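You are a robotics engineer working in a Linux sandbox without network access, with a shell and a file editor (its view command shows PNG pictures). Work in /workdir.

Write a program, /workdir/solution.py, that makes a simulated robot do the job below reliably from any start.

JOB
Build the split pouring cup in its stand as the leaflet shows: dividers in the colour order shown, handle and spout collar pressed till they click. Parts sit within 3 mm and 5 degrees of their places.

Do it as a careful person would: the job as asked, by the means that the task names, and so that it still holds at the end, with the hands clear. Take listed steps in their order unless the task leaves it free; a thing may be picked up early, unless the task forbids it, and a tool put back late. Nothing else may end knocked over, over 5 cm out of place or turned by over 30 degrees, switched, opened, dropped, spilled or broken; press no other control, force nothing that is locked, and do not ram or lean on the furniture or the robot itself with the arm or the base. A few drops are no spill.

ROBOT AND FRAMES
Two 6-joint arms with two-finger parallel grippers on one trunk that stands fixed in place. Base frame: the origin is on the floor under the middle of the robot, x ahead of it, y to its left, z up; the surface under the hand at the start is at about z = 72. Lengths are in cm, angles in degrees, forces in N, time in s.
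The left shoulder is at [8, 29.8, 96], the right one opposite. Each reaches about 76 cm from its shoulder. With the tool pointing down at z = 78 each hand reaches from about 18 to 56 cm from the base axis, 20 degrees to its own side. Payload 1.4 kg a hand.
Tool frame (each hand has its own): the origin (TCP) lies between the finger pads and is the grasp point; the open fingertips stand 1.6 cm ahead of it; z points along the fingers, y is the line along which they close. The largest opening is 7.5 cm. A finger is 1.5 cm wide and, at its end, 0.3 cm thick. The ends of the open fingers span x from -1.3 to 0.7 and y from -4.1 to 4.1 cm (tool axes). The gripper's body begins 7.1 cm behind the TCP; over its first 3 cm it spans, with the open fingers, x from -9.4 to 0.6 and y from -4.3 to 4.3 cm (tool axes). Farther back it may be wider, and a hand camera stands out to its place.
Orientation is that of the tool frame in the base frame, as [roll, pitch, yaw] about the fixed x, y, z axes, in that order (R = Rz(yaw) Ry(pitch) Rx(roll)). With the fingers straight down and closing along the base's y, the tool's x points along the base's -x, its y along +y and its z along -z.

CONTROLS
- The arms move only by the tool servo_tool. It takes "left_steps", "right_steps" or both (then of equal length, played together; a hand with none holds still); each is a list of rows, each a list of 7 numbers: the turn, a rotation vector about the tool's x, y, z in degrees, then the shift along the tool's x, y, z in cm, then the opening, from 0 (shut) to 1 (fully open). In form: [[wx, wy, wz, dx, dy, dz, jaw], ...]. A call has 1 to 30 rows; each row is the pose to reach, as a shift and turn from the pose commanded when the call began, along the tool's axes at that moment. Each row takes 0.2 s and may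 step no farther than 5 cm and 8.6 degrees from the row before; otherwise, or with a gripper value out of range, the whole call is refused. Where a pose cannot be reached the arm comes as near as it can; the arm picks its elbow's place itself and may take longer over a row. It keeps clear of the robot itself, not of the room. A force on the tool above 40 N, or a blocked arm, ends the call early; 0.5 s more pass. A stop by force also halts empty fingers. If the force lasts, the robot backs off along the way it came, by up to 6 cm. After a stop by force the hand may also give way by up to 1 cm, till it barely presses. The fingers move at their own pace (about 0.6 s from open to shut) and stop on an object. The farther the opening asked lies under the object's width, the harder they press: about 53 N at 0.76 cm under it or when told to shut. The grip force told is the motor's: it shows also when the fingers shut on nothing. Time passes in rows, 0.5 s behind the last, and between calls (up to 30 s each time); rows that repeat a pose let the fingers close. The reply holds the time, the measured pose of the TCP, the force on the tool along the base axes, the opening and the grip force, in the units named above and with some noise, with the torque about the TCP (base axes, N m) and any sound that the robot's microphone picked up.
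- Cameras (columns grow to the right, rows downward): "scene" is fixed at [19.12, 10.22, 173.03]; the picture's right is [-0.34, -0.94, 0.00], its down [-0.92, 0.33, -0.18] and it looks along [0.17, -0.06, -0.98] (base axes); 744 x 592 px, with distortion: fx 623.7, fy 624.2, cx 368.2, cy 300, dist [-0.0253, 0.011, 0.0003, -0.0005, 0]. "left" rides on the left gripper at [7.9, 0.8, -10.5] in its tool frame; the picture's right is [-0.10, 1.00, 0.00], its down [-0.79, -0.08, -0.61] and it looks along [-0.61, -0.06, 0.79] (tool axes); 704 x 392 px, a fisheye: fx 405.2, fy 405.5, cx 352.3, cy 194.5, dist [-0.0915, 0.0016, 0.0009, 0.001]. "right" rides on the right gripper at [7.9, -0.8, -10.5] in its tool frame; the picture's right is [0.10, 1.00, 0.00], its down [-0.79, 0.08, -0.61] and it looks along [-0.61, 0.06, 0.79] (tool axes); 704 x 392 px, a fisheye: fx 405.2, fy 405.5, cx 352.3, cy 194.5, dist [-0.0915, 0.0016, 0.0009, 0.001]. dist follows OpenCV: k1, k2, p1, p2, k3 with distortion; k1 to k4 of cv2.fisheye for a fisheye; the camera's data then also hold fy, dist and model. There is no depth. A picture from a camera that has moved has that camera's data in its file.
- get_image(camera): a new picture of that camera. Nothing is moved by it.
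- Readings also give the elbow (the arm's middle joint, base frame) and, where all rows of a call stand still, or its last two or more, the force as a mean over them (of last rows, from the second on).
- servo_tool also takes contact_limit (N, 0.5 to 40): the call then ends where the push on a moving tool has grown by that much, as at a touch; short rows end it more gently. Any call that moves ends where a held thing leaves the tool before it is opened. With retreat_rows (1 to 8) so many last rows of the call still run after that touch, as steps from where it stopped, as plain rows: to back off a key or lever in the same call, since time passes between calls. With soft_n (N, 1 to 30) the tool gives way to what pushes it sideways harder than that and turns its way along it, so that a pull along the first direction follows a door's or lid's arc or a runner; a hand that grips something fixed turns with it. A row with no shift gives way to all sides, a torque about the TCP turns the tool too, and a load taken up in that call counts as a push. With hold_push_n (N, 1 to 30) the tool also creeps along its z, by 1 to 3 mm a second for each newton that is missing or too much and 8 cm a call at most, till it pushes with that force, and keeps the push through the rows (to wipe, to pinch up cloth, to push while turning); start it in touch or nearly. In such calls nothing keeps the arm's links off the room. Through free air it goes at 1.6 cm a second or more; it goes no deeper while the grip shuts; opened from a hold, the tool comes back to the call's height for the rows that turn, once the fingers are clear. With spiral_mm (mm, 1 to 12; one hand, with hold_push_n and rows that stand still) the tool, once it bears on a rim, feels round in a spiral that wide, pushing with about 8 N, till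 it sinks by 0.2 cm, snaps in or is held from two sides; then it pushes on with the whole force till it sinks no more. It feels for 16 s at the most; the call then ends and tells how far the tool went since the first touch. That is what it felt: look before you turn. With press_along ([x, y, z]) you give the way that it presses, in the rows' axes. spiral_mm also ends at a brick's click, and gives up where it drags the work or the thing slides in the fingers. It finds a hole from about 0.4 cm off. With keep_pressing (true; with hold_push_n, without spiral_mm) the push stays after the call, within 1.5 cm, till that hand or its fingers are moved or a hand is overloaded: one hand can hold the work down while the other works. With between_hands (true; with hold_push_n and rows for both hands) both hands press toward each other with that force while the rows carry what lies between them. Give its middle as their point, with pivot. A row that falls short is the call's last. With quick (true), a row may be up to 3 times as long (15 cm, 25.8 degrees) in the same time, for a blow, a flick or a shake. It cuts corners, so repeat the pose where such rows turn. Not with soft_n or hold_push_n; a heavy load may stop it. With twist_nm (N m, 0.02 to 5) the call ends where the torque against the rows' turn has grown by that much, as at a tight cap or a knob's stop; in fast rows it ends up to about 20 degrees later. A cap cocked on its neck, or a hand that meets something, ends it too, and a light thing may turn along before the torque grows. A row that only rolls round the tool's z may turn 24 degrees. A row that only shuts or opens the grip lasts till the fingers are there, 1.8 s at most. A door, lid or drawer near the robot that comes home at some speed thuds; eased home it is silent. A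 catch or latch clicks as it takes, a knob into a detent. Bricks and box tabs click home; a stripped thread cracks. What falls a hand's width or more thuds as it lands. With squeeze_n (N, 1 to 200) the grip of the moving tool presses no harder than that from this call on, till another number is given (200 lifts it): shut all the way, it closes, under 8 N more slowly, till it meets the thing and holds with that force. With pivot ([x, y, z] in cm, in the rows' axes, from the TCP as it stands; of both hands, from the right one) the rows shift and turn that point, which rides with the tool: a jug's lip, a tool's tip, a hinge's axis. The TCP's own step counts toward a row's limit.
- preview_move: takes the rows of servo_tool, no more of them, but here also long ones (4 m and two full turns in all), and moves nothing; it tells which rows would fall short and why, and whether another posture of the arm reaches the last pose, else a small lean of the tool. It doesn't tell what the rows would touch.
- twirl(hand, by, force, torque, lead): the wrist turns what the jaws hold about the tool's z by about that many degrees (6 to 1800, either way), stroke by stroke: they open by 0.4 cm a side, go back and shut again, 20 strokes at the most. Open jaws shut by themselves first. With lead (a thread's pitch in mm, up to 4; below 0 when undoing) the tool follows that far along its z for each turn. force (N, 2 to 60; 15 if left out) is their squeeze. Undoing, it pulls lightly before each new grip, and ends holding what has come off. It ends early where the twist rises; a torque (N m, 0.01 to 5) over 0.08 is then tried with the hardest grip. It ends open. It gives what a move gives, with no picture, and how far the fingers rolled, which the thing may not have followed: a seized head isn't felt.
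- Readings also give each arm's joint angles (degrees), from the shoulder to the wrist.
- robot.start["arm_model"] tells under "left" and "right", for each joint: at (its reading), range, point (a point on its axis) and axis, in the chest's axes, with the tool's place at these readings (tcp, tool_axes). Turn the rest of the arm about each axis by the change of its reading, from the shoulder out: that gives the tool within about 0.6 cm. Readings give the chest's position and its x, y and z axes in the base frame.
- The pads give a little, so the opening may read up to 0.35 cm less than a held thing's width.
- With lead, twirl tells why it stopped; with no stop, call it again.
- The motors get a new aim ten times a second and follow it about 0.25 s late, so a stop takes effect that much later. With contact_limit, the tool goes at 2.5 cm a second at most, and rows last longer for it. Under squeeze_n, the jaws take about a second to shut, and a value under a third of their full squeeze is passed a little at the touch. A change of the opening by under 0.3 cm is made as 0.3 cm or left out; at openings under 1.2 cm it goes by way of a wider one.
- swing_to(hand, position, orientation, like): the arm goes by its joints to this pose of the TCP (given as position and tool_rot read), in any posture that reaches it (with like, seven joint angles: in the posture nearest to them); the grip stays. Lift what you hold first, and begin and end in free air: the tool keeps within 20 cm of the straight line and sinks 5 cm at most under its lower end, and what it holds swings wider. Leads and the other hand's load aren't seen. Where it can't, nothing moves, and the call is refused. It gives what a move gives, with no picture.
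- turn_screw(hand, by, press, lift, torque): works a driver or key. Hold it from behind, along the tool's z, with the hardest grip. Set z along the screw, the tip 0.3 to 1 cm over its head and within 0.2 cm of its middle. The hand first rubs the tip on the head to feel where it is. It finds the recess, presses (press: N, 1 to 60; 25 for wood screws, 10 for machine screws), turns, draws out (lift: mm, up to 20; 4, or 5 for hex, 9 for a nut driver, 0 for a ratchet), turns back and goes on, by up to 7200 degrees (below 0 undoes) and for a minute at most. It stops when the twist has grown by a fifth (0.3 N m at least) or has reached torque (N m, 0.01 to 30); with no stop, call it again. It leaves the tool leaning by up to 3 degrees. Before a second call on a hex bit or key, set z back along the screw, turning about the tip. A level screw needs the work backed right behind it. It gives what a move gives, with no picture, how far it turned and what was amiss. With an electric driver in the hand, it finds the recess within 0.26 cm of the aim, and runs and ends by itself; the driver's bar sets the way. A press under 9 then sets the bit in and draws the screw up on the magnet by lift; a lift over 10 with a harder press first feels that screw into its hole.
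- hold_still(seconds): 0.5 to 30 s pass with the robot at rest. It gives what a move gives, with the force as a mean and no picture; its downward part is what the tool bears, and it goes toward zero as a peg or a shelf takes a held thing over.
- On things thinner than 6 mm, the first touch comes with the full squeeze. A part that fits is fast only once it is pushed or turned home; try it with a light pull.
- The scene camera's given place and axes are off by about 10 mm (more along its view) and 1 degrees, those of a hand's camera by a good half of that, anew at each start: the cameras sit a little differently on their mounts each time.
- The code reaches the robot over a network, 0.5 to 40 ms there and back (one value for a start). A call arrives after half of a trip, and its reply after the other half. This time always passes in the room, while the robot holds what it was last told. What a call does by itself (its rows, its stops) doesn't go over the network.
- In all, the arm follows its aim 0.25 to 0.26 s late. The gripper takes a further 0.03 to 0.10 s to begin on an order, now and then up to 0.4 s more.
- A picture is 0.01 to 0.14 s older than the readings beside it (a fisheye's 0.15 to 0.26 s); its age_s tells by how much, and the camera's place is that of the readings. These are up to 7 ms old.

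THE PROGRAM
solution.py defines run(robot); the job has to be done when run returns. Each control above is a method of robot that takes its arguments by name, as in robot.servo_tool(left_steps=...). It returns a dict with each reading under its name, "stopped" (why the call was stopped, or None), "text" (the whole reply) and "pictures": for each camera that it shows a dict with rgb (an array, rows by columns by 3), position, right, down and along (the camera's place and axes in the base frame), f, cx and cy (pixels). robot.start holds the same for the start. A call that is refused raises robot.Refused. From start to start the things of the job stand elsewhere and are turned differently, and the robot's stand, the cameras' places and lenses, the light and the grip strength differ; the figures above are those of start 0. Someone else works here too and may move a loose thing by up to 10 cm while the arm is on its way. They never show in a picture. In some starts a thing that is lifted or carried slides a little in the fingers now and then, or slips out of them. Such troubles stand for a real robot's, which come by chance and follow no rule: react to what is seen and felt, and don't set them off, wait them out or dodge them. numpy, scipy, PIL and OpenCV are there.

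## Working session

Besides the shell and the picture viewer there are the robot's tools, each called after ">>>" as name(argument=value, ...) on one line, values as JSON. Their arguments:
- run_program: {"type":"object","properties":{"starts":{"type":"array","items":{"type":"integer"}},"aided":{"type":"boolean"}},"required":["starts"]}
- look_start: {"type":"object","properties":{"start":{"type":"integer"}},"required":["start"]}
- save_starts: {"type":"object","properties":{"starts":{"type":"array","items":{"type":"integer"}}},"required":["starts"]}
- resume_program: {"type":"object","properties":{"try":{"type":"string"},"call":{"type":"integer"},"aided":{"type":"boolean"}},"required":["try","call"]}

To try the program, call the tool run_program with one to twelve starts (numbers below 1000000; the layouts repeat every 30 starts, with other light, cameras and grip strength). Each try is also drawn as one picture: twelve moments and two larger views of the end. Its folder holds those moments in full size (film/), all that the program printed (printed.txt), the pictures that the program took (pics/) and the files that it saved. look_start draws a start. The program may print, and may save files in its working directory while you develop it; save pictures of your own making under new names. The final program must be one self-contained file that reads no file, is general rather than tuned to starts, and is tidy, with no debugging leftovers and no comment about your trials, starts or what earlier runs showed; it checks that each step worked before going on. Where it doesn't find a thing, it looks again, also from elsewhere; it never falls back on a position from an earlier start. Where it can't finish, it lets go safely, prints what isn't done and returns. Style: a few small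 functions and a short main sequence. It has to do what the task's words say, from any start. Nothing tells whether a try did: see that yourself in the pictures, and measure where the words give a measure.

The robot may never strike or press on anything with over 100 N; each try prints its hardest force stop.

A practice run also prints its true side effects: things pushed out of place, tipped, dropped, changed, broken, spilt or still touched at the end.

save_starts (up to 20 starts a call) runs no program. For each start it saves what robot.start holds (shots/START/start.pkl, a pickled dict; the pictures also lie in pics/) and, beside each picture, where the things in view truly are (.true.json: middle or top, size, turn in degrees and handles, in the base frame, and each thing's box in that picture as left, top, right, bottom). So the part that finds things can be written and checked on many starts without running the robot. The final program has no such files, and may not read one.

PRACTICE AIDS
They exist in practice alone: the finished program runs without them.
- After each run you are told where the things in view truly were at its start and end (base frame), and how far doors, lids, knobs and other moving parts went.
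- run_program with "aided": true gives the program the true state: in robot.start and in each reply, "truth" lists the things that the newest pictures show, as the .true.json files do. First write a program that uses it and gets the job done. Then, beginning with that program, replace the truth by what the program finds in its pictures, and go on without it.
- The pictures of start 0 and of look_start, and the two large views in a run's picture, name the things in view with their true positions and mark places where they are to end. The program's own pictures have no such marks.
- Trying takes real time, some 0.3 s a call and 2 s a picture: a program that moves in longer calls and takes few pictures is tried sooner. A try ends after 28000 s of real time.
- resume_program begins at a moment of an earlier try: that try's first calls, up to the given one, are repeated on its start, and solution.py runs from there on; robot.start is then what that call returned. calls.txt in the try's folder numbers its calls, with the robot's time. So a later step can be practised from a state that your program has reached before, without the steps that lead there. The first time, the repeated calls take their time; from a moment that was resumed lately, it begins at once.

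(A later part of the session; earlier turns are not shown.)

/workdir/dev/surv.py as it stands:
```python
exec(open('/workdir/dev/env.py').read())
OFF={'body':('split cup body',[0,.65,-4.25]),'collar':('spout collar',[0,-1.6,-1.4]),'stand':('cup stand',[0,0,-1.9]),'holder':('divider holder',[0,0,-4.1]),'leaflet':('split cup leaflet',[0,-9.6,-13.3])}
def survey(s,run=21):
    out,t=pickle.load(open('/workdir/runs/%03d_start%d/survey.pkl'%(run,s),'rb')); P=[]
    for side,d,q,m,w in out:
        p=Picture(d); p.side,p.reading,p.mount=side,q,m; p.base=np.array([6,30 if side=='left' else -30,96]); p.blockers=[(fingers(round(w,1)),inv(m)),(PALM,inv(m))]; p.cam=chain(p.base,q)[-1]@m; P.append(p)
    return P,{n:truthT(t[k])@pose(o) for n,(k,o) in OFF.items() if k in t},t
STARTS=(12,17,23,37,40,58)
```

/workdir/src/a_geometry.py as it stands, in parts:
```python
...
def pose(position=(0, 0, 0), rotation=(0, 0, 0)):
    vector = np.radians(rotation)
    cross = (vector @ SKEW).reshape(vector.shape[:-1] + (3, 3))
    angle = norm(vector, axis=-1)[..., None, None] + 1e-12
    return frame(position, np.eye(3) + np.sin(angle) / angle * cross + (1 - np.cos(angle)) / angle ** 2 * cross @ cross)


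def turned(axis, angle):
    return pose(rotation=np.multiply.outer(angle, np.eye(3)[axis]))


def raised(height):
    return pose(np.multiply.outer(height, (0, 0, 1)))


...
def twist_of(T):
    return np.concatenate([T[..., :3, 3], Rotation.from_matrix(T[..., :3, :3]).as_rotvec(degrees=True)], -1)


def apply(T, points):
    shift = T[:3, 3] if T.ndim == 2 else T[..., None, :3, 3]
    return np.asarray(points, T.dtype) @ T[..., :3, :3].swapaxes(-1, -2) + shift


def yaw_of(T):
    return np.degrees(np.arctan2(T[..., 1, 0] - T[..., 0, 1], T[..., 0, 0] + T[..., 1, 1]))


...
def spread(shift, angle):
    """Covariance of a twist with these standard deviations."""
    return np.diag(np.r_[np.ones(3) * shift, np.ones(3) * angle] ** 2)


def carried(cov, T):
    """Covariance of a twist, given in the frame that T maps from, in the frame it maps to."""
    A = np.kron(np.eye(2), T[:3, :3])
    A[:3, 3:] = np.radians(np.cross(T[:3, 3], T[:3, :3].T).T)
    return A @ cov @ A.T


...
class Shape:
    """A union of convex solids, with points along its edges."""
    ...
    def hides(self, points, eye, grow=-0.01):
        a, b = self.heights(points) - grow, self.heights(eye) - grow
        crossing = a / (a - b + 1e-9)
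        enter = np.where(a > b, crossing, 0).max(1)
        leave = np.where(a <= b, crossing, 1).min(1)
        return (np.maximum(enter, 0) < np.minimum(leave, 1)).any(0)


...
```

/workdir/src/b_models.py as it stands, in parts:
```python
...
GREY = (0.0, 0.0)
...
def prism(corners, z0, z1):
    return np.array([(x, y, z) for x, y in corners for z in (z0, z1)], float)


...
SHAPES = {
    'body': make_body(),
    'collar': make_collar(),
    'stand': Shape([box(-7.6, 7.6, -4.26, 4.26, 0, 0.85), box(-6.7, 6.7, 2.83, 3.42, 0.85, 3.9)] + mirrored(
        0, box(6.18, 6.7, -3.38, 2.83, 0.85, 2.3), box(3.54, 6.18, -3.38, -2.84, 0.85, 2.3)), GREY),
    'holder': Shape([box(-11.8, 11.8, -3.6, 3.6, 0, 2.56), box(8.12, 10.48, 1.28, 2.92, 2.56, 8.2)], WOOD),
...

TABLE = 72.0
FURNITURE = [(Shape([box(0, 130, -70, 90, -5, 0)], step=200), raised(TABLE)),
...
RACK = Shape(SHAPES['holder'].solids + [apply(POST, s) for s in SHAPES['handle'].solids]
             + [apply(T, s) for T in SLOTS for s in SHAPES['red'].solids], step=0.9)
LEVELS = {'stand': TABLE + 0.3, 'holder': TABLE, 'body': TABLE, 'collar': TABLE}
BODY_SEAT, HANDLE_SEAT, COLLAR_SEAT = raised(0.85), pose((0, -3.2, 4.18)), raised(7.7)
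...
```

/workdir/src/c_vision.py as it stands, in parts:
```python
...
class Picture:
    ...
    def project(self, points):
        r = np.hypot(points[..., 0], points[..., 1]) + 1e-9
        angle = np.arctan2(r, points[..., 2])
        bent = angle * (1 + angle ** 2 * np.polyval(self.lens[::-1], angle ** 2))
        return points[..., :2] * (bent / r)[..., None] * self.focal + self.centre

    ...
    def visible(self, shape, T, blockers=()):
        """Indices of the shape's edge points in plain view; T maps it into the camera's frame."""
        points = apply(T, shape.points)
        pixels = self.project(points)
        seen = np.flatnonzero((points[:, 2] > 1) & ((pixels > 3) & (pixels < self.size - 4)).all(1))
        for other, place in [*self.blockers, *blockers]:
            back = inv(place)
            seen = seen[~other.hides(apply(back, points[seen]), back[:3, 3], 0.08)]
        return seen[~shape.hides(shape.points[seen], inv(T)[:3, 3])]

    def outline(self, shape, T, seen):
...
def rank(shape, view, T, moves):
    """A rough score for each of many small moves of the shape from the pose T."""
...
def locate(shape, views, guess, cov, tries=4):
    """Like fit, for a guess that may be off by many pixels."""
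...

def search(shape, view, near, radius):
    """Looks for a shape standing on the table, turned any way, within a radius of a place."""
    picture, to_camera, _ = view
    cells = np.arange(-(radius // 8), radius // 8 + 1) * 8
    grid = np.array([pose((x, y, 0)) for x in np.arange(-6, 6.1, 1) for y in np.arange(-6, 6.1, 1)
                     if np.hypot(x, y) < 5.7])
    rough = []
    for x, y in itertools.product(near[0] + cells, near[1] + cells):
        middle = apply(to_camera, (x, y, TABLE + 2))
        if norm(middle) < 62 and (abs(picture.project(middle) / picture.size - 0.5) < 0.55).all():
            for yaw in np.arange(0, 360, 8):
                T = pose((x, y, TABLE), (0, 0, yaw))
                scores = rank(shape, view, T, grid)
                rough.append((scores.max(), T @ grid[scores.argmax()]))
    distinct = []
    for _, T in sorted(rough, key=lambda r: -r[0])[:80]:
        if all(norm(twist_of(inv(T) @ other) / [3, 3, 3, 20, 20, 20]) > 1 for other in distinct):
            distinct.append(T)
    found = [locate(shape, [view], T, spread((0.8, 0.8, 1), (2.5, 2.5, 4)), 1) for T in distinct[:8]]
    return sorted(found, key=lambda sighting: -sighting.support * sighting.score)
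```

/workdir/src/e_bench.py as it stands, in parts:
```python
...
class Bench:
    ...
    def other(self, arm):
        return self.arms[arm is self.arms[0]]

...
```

View /workdir/v/a.png

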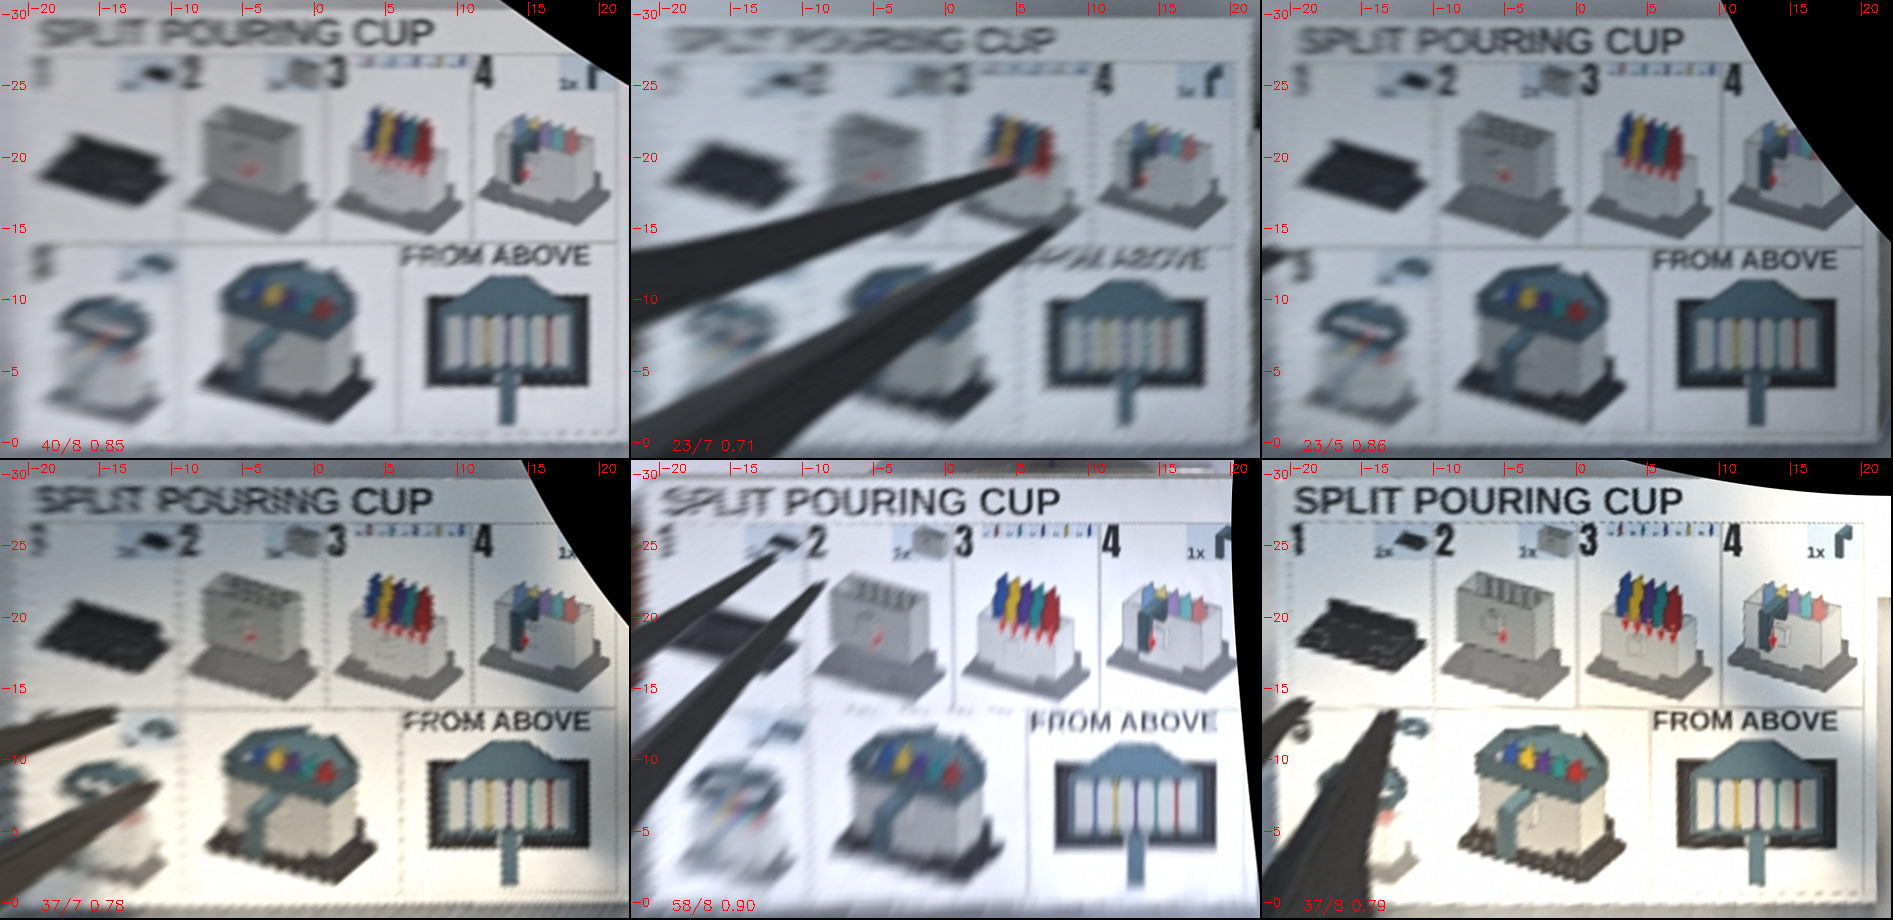

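```bash
cd /workdir; sed -i 's/\.03/.05/g' dev/m_leaf2.py; python3 dev/m_leaf2.py > v/out.txt 2>&1; echo rc $?; cut -c1-2500 v/out.txt; free -m
```

```text
rc 0
12 2 312 0.73 [-0.14  0.66  2.19  1.44 -4.58  3.47] | 12 4 178 0.54 [-0.75  2.05  3.31  3.21 -3.6   3.81] | 12 5 346 0.61 [-1.84  1.37  5.27  1.65  4.58 -1.99] | 12 6 303 0.69 [-1.08  0.47  1.42  0.24 -3.87  4.78] | 12 7 281 0.64 [-1.49  2.56  5.1   1.76  3.6  -2.55] | 12 8 222 0.41 [-1.41  0.74  4.8   0.41  2.87 -0.26] | 12 9 207 0.56 [ 1.19 -0.43  1.73 -3.56 -4.03  2.73] | 12 10 311 0.57 [-3.21 -0.19  3.45  0.99  5.89 -1.06] | 17 2 243 0.55 [ 1.03  0.37  1.61 -0.01  0.62 -1.76] | 17 4 130 0.64 [-1.12 -0.2   1.15  1.26  2.9  -0.63] | 17 5 357 0.66 [ 0.88  1.33  0.59 -2.65  0.08 -2.44] | 17 6 308 0.57 [-0.3   0.56  2.27  0.55  2.23 -1.61] | 17 7 274 0.70 [ 1.11  2.05  1.23 -1.62  0.05 -2.31] | 17 8 347 0.69 [ 0.23  0.77 -0.19 -4.13 -0.62 -2.78] | 17 9 105 0.56 [-2.29  1.33  1.91  1.75  3.84 -1.05] | 17 10 347 0.65 [ 0.58  1.02 -0.43 -4.28 -0.11 -2.58] | 23 2 143 0.61 [ 0.74 -2.66 -3.15 -4.07 -1.06 -0.24] | 23 5 369 0.68 [-0.15 -0.64  0.71 -3.29  0.21  0.45] | 23 6 235 0.58 [ 1.14 -2.17 -1.96 -4.09 -2.09 -0.98] | 23 7 324 0.75 [ 0.14 -0.3   0.8  -3.11  0.13  0.13] | 23 8 221 0.63 [-0.06 -0.13  1.   -3.05  0.29  0.22] | 23 9 209 0.57 [ 0.43 -1.29 -0.64 -3.25 -1.04 -1.22] | 23 10 386 0.71 [ 0.25 -0.89  0.26 -3.34 -0.15  0.36] | 37 4 76 0.38 [ 1.35 -2.56 -0.77 -2.42 -2.45 -0.08] | 37 5 250 0.64 [-0.03  0.12  1.04 -2.41  0.83 -1.38] | 37 6 253 0.63 [ 1.55 -2.24 -1.59 -2.83 -2.22 -0.83] | 37 7 345 0.63 [ 0.47  0.96  0.81 -2.51  0.05 -1.75] | 37 8 312 0.62 [-0.26  0.05  1.14 -2.66  0.64 -1.36] | 37 9 203 0.58 [-0.43 -0.98 -0.84 -3.78 -1.09 -0.39] | 37 10 223 0.65 [ 0.67  0.97  0.2  -2.64 -0.59 -1.67] | 40 1 175 0.58 [-1.83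 -2.99  0.21 -2.    0.82  1.43] | 40 2 358 0.66 [ 1.8  -1.56 -1.26 -2.53 -1.41 -1.46] | 40 3 155 0.61 [-1.66 -0.52  1.26  0.16  0.22  0.91] | 40 4 212 0.67 [ 0.63 -0.6   1.52  0.36 -1.34 -2.23] | 40 5 271 0.65 [-0.63  0.36  1.04  0.42 -1.04  0.9 ] | 40 7 369 0.68 [-0.64 -0.72  1.12 -0.74 -0.33  0.59] | 40 8 400 0.74 [ 1.42  1.22  0.12 -1.13 -1.58 -0.93] | 40 9 244 0.58 [ 2.11  0.5   0.74 -2.23 -1.07 -3.01] | 40 10 407 0.76 [ 1.2   0.65 -0.18 -1.43 -1.52 -0.47] | 58 5 110 0.56 [-2.06  0.36  2.84  0.83  2.04  1.7 ] | 58 6 117 0.71 [-1.26  1.52  3.41  2.14 -2.36  2.27] | 58 7 239 0.58 [-0.41 -1.05  1.51 -0.77  0.07  2.88] | 58 8 304 0.65 [ 0.31  1.69  1.27  0.95 -0.23  1.84] | 58 9 219 0.53 [ 2.53  0.77 -1.01  0.92 -4.93  0.1 ] | 58 10 322 0.68 [-0.15  0.68  1.11  0.65  0.24  2.61] | 
               total        used        free      shared  buff/cache   available
Mem:            3984         393        3461          13         347        3590
Swap:              0           0           0
```

View /workdir/v/a.png

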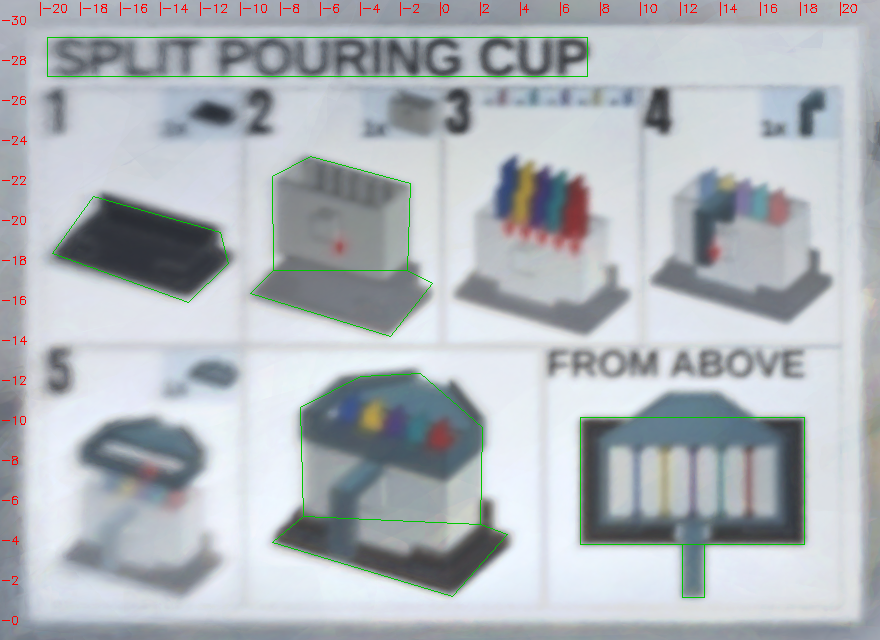

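```bash
cd /workdir; python3 - <<'E'
s=open('src/b_models.py').read()
a=s.index("TABLE = 72.0")
s=s[:a]+'''SHEET = turned(0, 62)  # the leaflet's face, and on it the outlines of its bolder drawings
PRINT = Shape([apply(SHEET, prism(outline, -0.05, 0)) for outline in (
    [(-19.4, 18.3), (-17.1, 21.3), (-11, 19.5), (-10.5, 17.9), (-12.6, 15.9)],
    [(-8.4, 22.2), (-6.5, 23.2), (-1.5, 21.8), (-1.6, 17.5), (-8.3, 17.5)],
    [(-9.5, 16.3), (-8.3, 17.5), (-1.6, 17.5), (-0.4, 16.8), (-2.5, 14.2)],
    [(-7, 10.6), (-4, 12.2), (-1, 12.4), (2.1, 9.8), (2, 4.8), (-6.8, 5.2)],
    [(-8.4, 3.9), (-6.8, 5.2), (2, 4.8), (3.4, 4.3), (0.6, 1.2)],
    [(7, 3.8), (7, 10.1), (18.2, 10.1), (18.2, 3.8)],
    [(12.1, 1.1), (13.2, 1.1), (13.2, 3.8), (12.1, 3.8)],
    [(-19.3, 27.3), (7.4, 27.3), (7.4, 29.1), (-19.3, 29.1)])], GREY, 0.8)
SWATCHES = apply(SHEET, [[(3.35 + 0.85 * k, 21.5 - 0.2 * k + up, 0) for up in (-0.6, 0, 0.6)]
                         + [(1.12 * k - 4.5, 10.5 - 0.34 * k + up, 0) for up in (-0.2, 0.2)] for k in range(5)])

'''+s[a:]
s=s.replace("LEVELS = {'stand': TABLE + 0.3,","UNKNOWN = Shape([box(17, 130, -70, 90, 0, 27)], step=200), raised(TABLE)\nPATCH = Shape([box(x - 1, x + 1, y - 1, y + 1, 0, 6) for x in (-11, 0, 11) for y in (-11, 0, 11)], step=2)\nLEVELS = {'stand': TABLE + 0.3,")
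open('src/b_models.py','w').write(s)

s=open('src/c_vision.py').read()
s=s.replace('''        for other, place in [*self.blockers, *blockers]:
            back = inv(place)
            seen = seen[~other.hides(apply(back, points[seen]), back[:3, 3], 0.08)]
        return seen[~shape.hides(shape.points[seen], inv(T)[:3, 3])]
''','''        seen = seen[self.unhidden(points[seen], [b for b in [*self.blockers, *blockers] if b[0] is not shape])]
        return seen[~shape.hides(shape.points[seen], inv(T)[:3, 3])]

    def unhidden(self, points, blockers):
        seen = np.arange(len(points))
        for shape, place in blockers:
            back = inv(place)
            seen = seen[~shape.hides(apply(back, points[seen]), back[:3, 3], 0.08)]
        return seen
''')
a=s.index('def search')
s=s[:a]+'''def search(shape, view, near, radius, yaws):
    """The likeliest poses of a shape that stands on the table within a radius of a place."""
    picture, to_camera, _ = view
    cells = np.arange(-(radius // 8), radius // 8 + 1) * 8
    grid = pose([(x, y, 0) for x in np.arange(-6, 6.1) for y in np.arange(-6, 6.1) if np.hypot(x, y) < 5.7])
    rough = []
    for x, y in itertools.product(near[0] + cells, near[1] + cells):
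        middle = apply(to_camera, (x, y, TABLE + shape.centre[2]))
        if norm(middle) < 70 and (abs(picture.project(middle) / picture.size - 0.5) < 0.55).all():
            for T in pose((x, y, TABLE)) @ turned(2, yaws):
                scores = rank(shape, view, T, grid)
                rough.append((scores.max(), T @ grid[scores.argmax()]))
    distinct = []
    for _, T in sorted(rough, key=lambda r: -r[0])[:80]:
        if all(norm(twist_of(inv(T) @ other) / [3, 3, 3, 20, 20, 20]) > 1 for other in distinct):
            distinct.append(T)
    found = [locate(shape, [view], T, spread((0.8, 0.8, 1), (2.5, 2.5, 4)), 1) for T in distinct[:8]]
    return sorted(found, key=lambda sighting: -sighting.support * sighting.score)
'''
open('src/c_vision.py','w').write(s)
E
cat > dev/t_find.py <<'E'
exec(open('/workdir/dev/surv.py').read())
LOOK={'holder':RACK,'leaflet':PRINT}
for s in map(int,sys.argv[1:]):
    P,W,t=survey(s)
    for k,p in enumerate(P[:8]):
        # camera corrected with the true things, as calibration would
        out=[]; best=None
        for n in ('holder','leaflet','stand'):
            T=inv(p.cam)@W[n]; f=locate(LOOK.get(n,SHAPES[n]),[(p,np.eye(4),())],T,carried(spread(.5,3),inv(T))+spread(.3,.5))
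            if f.score>.4 and f.support>60 and best is None: best=W[n]@inv(f.T)
        for n in ('holder','stand','leaflet','collar','body'):
            cam=p.cam if n=='holder' or best is None else best; tc=inv(cam); sh=LOOK.get(n,SHAPES[n]); t0=time.time()
            known={'holder':[],'stand':['holder'],'leaflet':['holder'],'collar':['holder','stand','leaflet'],'body':['holder','stand','leaflet','collar']}[n]
            bl=[(RACK if m=='holder' else SHAPES[m],tc@W[m]) for m in known]
            if n=='leaflet': F=search(sh,(p,tc,bl),apply(W['stand'],(0,12,0)),16,yaw_of(W['stand'])+np.arange(-12,13,4))
            else: F=search(sh,(p,tc,bl),(58,12),32,np.arange(0,360,8))
            ok=[norm(twist_of(inv(W[n])@f.T)/[5,5,5,15,15,15])<1 for f in F]; fl=[norm(twist_of(inv(W[n]@turned(2,180))@f.T)/[5,5,5,15,15,15])<1 for f in F]
            g=[f for f,o in zip(F,ok) if o]; b=[f for f,o,u in zip(F,ok,fl) if not o and not u]; fp=[f for f,u in zip(F,fl) if u]; vis=len(p.visible(sh,tc@W[n],bl))
            q=lambda g:'%3d %.2f'%(g[0].support,g[0].score) if g else '   -    '
            out.append('%s v%3d %s|%s|%s %.0f'%(n[:2],vis,q(g),q(fp),q(b),time.time()-t0))
        print('%2d/%d'%(s,k),' '.join(out),flush=True)
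E
export OMP_NUM_THREADS=1; (python3 dev/t_find.py 12 17 > v/o1.txt & python3 dev/t_find.py 58 40 > v/o2.txt; wait); cat v/o1.txt v/o2.txt
```

```text
12/0 ho v279 111 0.49|   -    | 84 0.38 4 st v397 239 0.60|197 0.41| 66 0.22 5 le v  0    -    |   -    | 24 0.28 0 co v396 198 0.49|157 0.31| 85 0.21 7 bo v  0    -    |   -    | 60 0.49 5
12/1 ho v242 116 0.51|   -    | 79 0.38 4 st v 17    -    |   -    |129 0.32 5 le v  0    -    |   -    | 10 0.43 0 co v516 241 0.47|154 0.28| 92 0.42 6 bo v245    -    |   -    | 88 0.65 5
12/2 ho v326 144 0.57|141 0.40|134 0.40 3 st v451 246 0.55|160 0.35|155 0.37 4 le v326 237 0.74|   -    |172 0.39 1 co v304 157 0.51|119 0.35|127 0.29 6 bo v  0    -    |   -    |124 0.51 4
12/3 ho v375 164 0.47| 94 0.28| 90 0.28 4 st v 86    -    |   -    |149 0.34 5 le v 21    -    |   -    | 39 0.23 0 co v521 221 0.43|141 0.25| 10 0.12 7 bo v383    -    |   -    |126 0.37 5
12/4 ho v310 202 0.60|161 0.46|146 0.40 3 st v486 311 0.64|219 0.45|206 0.42 4 le v250 130 0.50|   -    | 98 0.46 1 co v485 294 0.58|257 0.45|122 0.22 5 bo v365 253 0.69|249 0.61|110 0.33 4
12/5 ho v239 122 0.55|   -    | 76 0.49 3 st v406 241 0.60|168 0.41|195 0.43 4 le v429 277 0.65|   -    |189 0.43 1 co v  0    -    |   -    | 29 0.20 5 bo v  0    -    |   -    |156 0.51 4
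12/6 ho v374 223 0.59|158 0.42|103 0.38 4 st v486 271 0.56|182 0.36|147 0.31 4 le v341 229 0.69|   -    |154 0.36 1 co v 23    -    |   -    | 62 0.27 6 bo v  0    -    |   -    |183 0.44 5
12/7 ho v118    -    |   -    | 91 0.27 3 st v 74    -    |   -    |192 0.41 3 le v332 217 0.66|   -    |173 0.40 1 co v  0    -    |   -    | 28 0.06 4 bo v  0    -    |   -    |211 0.47 3
17/0 ho v353 167 0.48|128 0.37|108 0.33 4 st v225 147 0.66|123 0.54|149 0.45 4 le v  0    -    |   -    | 32 0.43 0 co v512 236 0.46|191 0.32|104 0.18 7 bo v 61    -    |   -    |140 0.38 5
17/1 ho v327 163 0.56|107 0.45| 87 0.24 3 st v439 228 0.52|131 0.29|132 0.44 4 le v  0   0 0.00|   -    | 21 0.37 0 co v 17    -    |   -    |125 0.24 7 bo v  0    -    |   -    |145 0.41 5
17/2 ho v379 173 0.46|142 0.39|135 0.37 4 st v323 196 0.61|179 0.44| 98 0.44 4 le v341 196 0.58|   -    |141 0.44 1 co v514 243 0.47|173 0.30| 89 0.15 6 bo v367 250 0.69|209 0.70| 73 0.52 5
17/3 ho v353 191 0.53|137 0.49| 91 0.31 3 st v412 226 0.55|173 0.39|145 0.36 4 le v  0    -    |   -    | 48 0.37 0 co v181  63 0.36|   -    | 39 0.28 5 bo v 98    -    |   -    |141 0.47 4
17/4 ho v139  79 0.54| 56 0.34|104 0.31 3 st v276 172 0.61|140 0.46|184 0.43 4 le v156  94 0.63|   -    | 81 0.52 0 co v564 261 0.46|212 0.34| 97 0.19 5 bo v389 265 0.69|224 0.69| 74 0.60 4
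17/5 ho v297 165 0.53|130 0.41| 96 0.37 3 st v472 314 0.68|239 0.52|218 0.48 4 le v406 264 0.65|   -    |160 0.45 1 co v399 212 0.53|115 0.24|119 0.21 5 bo v305 219 0.80|228 0.77|145 0.43 4
17/6 ho v347 167 0.47|132 0.39|131 0.37 4 st v451 264 0.59|196 0.45|130 0.29 4 le v420 241 0.58|   -    |145 0.34 1 co v182  88 0.47| 89 0.35| 61 0.25 6 bo v331 227 0.68|189 0.69| 98 0.31 5
17/7 ho v267 145 0.58| 76 0.43| 64 0.49 3 st v506 330 0.65|278 0.55|168 0.33 4 le v287 174 0.59|   -    |143 0.44 1 co v 28    -    |   -    | 27 0.18 5 bo v 18    -    |   -    |158 0.37 4
58/0 ho v304 128 0.40| 91 0.30| 83 0.26 4 st v175    -    |   -    | 63 0.24 5 le v 30  24 0.81|   -    | 73 0.36 1 co v359 149 0.38|136 0.31| 76 0.22 7 bo v 58    -    |   -    | 77 0.51 5
58/1 ho v245 138 0.51| 48 0.24| 67 0.20 4 st v461 264 0.57|157 0.32|150 0.36 5 le v 91  49 0.61|   -    | 50 0.44 1 co v125    -    |   -    | 61 0.24 7 bo v 52    -    |   -    | 55 0.94 5
58/2 ho v138  46 0.61| 45 0.45| 19 0.36 3 st v  7    -    |   -    | 78 0.18 4 le v 28    -    |   -    | 22 0.63 0 co v569 205 0.36|130 0.25| 64 0.20 6 bo v139    -    |   -    | 19 0.71 4
58/3 ho v379    -    |137 0.36| 83 0.32 3 st v453 229 0.51|156 0.32|200 0.60 4 le v 54  38 0.75|   -    | 39 0.42 0 co v297  99 0.35| 88 0.32| 66 0.32 5 bo v102    -    |   -    |121 0.54 4
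58/4 ho v357 182 0.51|134 0.37|150 0.41 4 st v368 132 0.36|   -    |147 0.36 4 le v 59  41 0.81|   -    | 50 0.44 0 co v604 239 0.40|161 0.31|110 0.21 6 bo v151 120 0.66|128 0.52| 33 0.20 5
58/5 ho v310 189 0.54|138 0.40|148 0.43 3 st v469 210 0.45|138 0.28|172 0.43 3 le v158  89 0.58|   -    | 56 0.62 0 co v470 198 0.42|138 0.27| 97 0.17 4 bo v274 171 0.64|163 0.55|119 0.38 4
58/6 ho v371 189 0.51|135 0.38|118 0.32 4 st v376 114 0.29|   -    |133 0.47 4 le v132  88 0.69|   -    | 50 0.46 0 co v605 227 0.38|142 0.27|117 0.20 6 bo v230 156 0.67|161 0.54| 88 0.40 5
58/7 ho v227    -    |142 0.47|136 0.42 3 st v468 203 0.44|146 0.29|200 0.40 3 le v334 186 0.59|   -    | 98 0.34 1 co v431 188 0.43|138 0.29|120 0.26 3 bo v369 236 0.66|221 0.57|148 0.44 3
40/0 ho v327 169 0.51|119 0.42|125 0.36 4 st v272 154 0.57|   -    |169 0.51 5 le v 85  64 0.76|   -    | 57 0.75 0 co v531 249 0.47|150 0.35| 94 0.21 7 bo v297 208 0.68|200 0.63|115 0.62 6
40/1 ho v360 185 0.52|116 0.39| 53 0.34 2 st v461    -    |   -    |118 0.43 3 le v237    -    |   -    | 68 0.51 0 co v  0    -    |   -    | 56 0.10 4 bo v229    -    |   -    | 83 0.33 3
40/2 ho v196 106 0.57| 89 0.35|104 0.35 3 st v362 131 0.36|   -    |193 0.44 4 le v411 272 0.66|   -    |201 0.49 1 co v172  79 0.44| 58 0.35|101 0.23 6 bo v285 185 0.64|177 0.61| 79 0.51 4
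40/3 ho v388 154 0.41|106 0.27| 87 0.23 3 st v332 131 0.39|106 0.25|140 0.36 4 le v213 137 0.64|   -    | 99 0.53 0 co v427 149 0.35|121 0.27| 74 0.26 5 bo v400 269 0.67|246 0.71|112 0.31 4
40/4 ho v343 214 0.63|178 0.49|147 0.50 3 st v468 192 0.41|   -    |234 0.46 4 le v229 160 0.65|   -    |119 0.36 1 co v303 188 0.53|136 0.40|118 0.19 6 bo v369 288 0.78|294 0.68|188 0.46 5
40/5 ho v378 199 0.53|   -    |138 0.40 3 st v486 193 0.40|   -    |208 0.42 4 le v312 205 0.65|   -    |177 0.40 1 co v  0    -    |   -    | 73 0.15 5 bo v  0    -    |   -    |125 0.44 4
40/6 ho v323 177 0.60|112 0.32| 92 0.33 4 st v508 173 0.33|148 0.29|151 0.50 5 le v 89  56 0.65|   -    | 94 0.39 1 co v  0    -    |   -    |163 0.37 6 bo v293 210 0.71|207 0.67| 53 0.28 5
40/7 ho v173  85 0.49|   -    |105 0.32 2 st v378 122 0.32|   -    |218 0.50 3 le v447 284 0.69|   -    |183 0.46 1 co v  0    -    |   -    | 59 0.22 4 bo v  0    -    |   -    | 98 0.34 3
```

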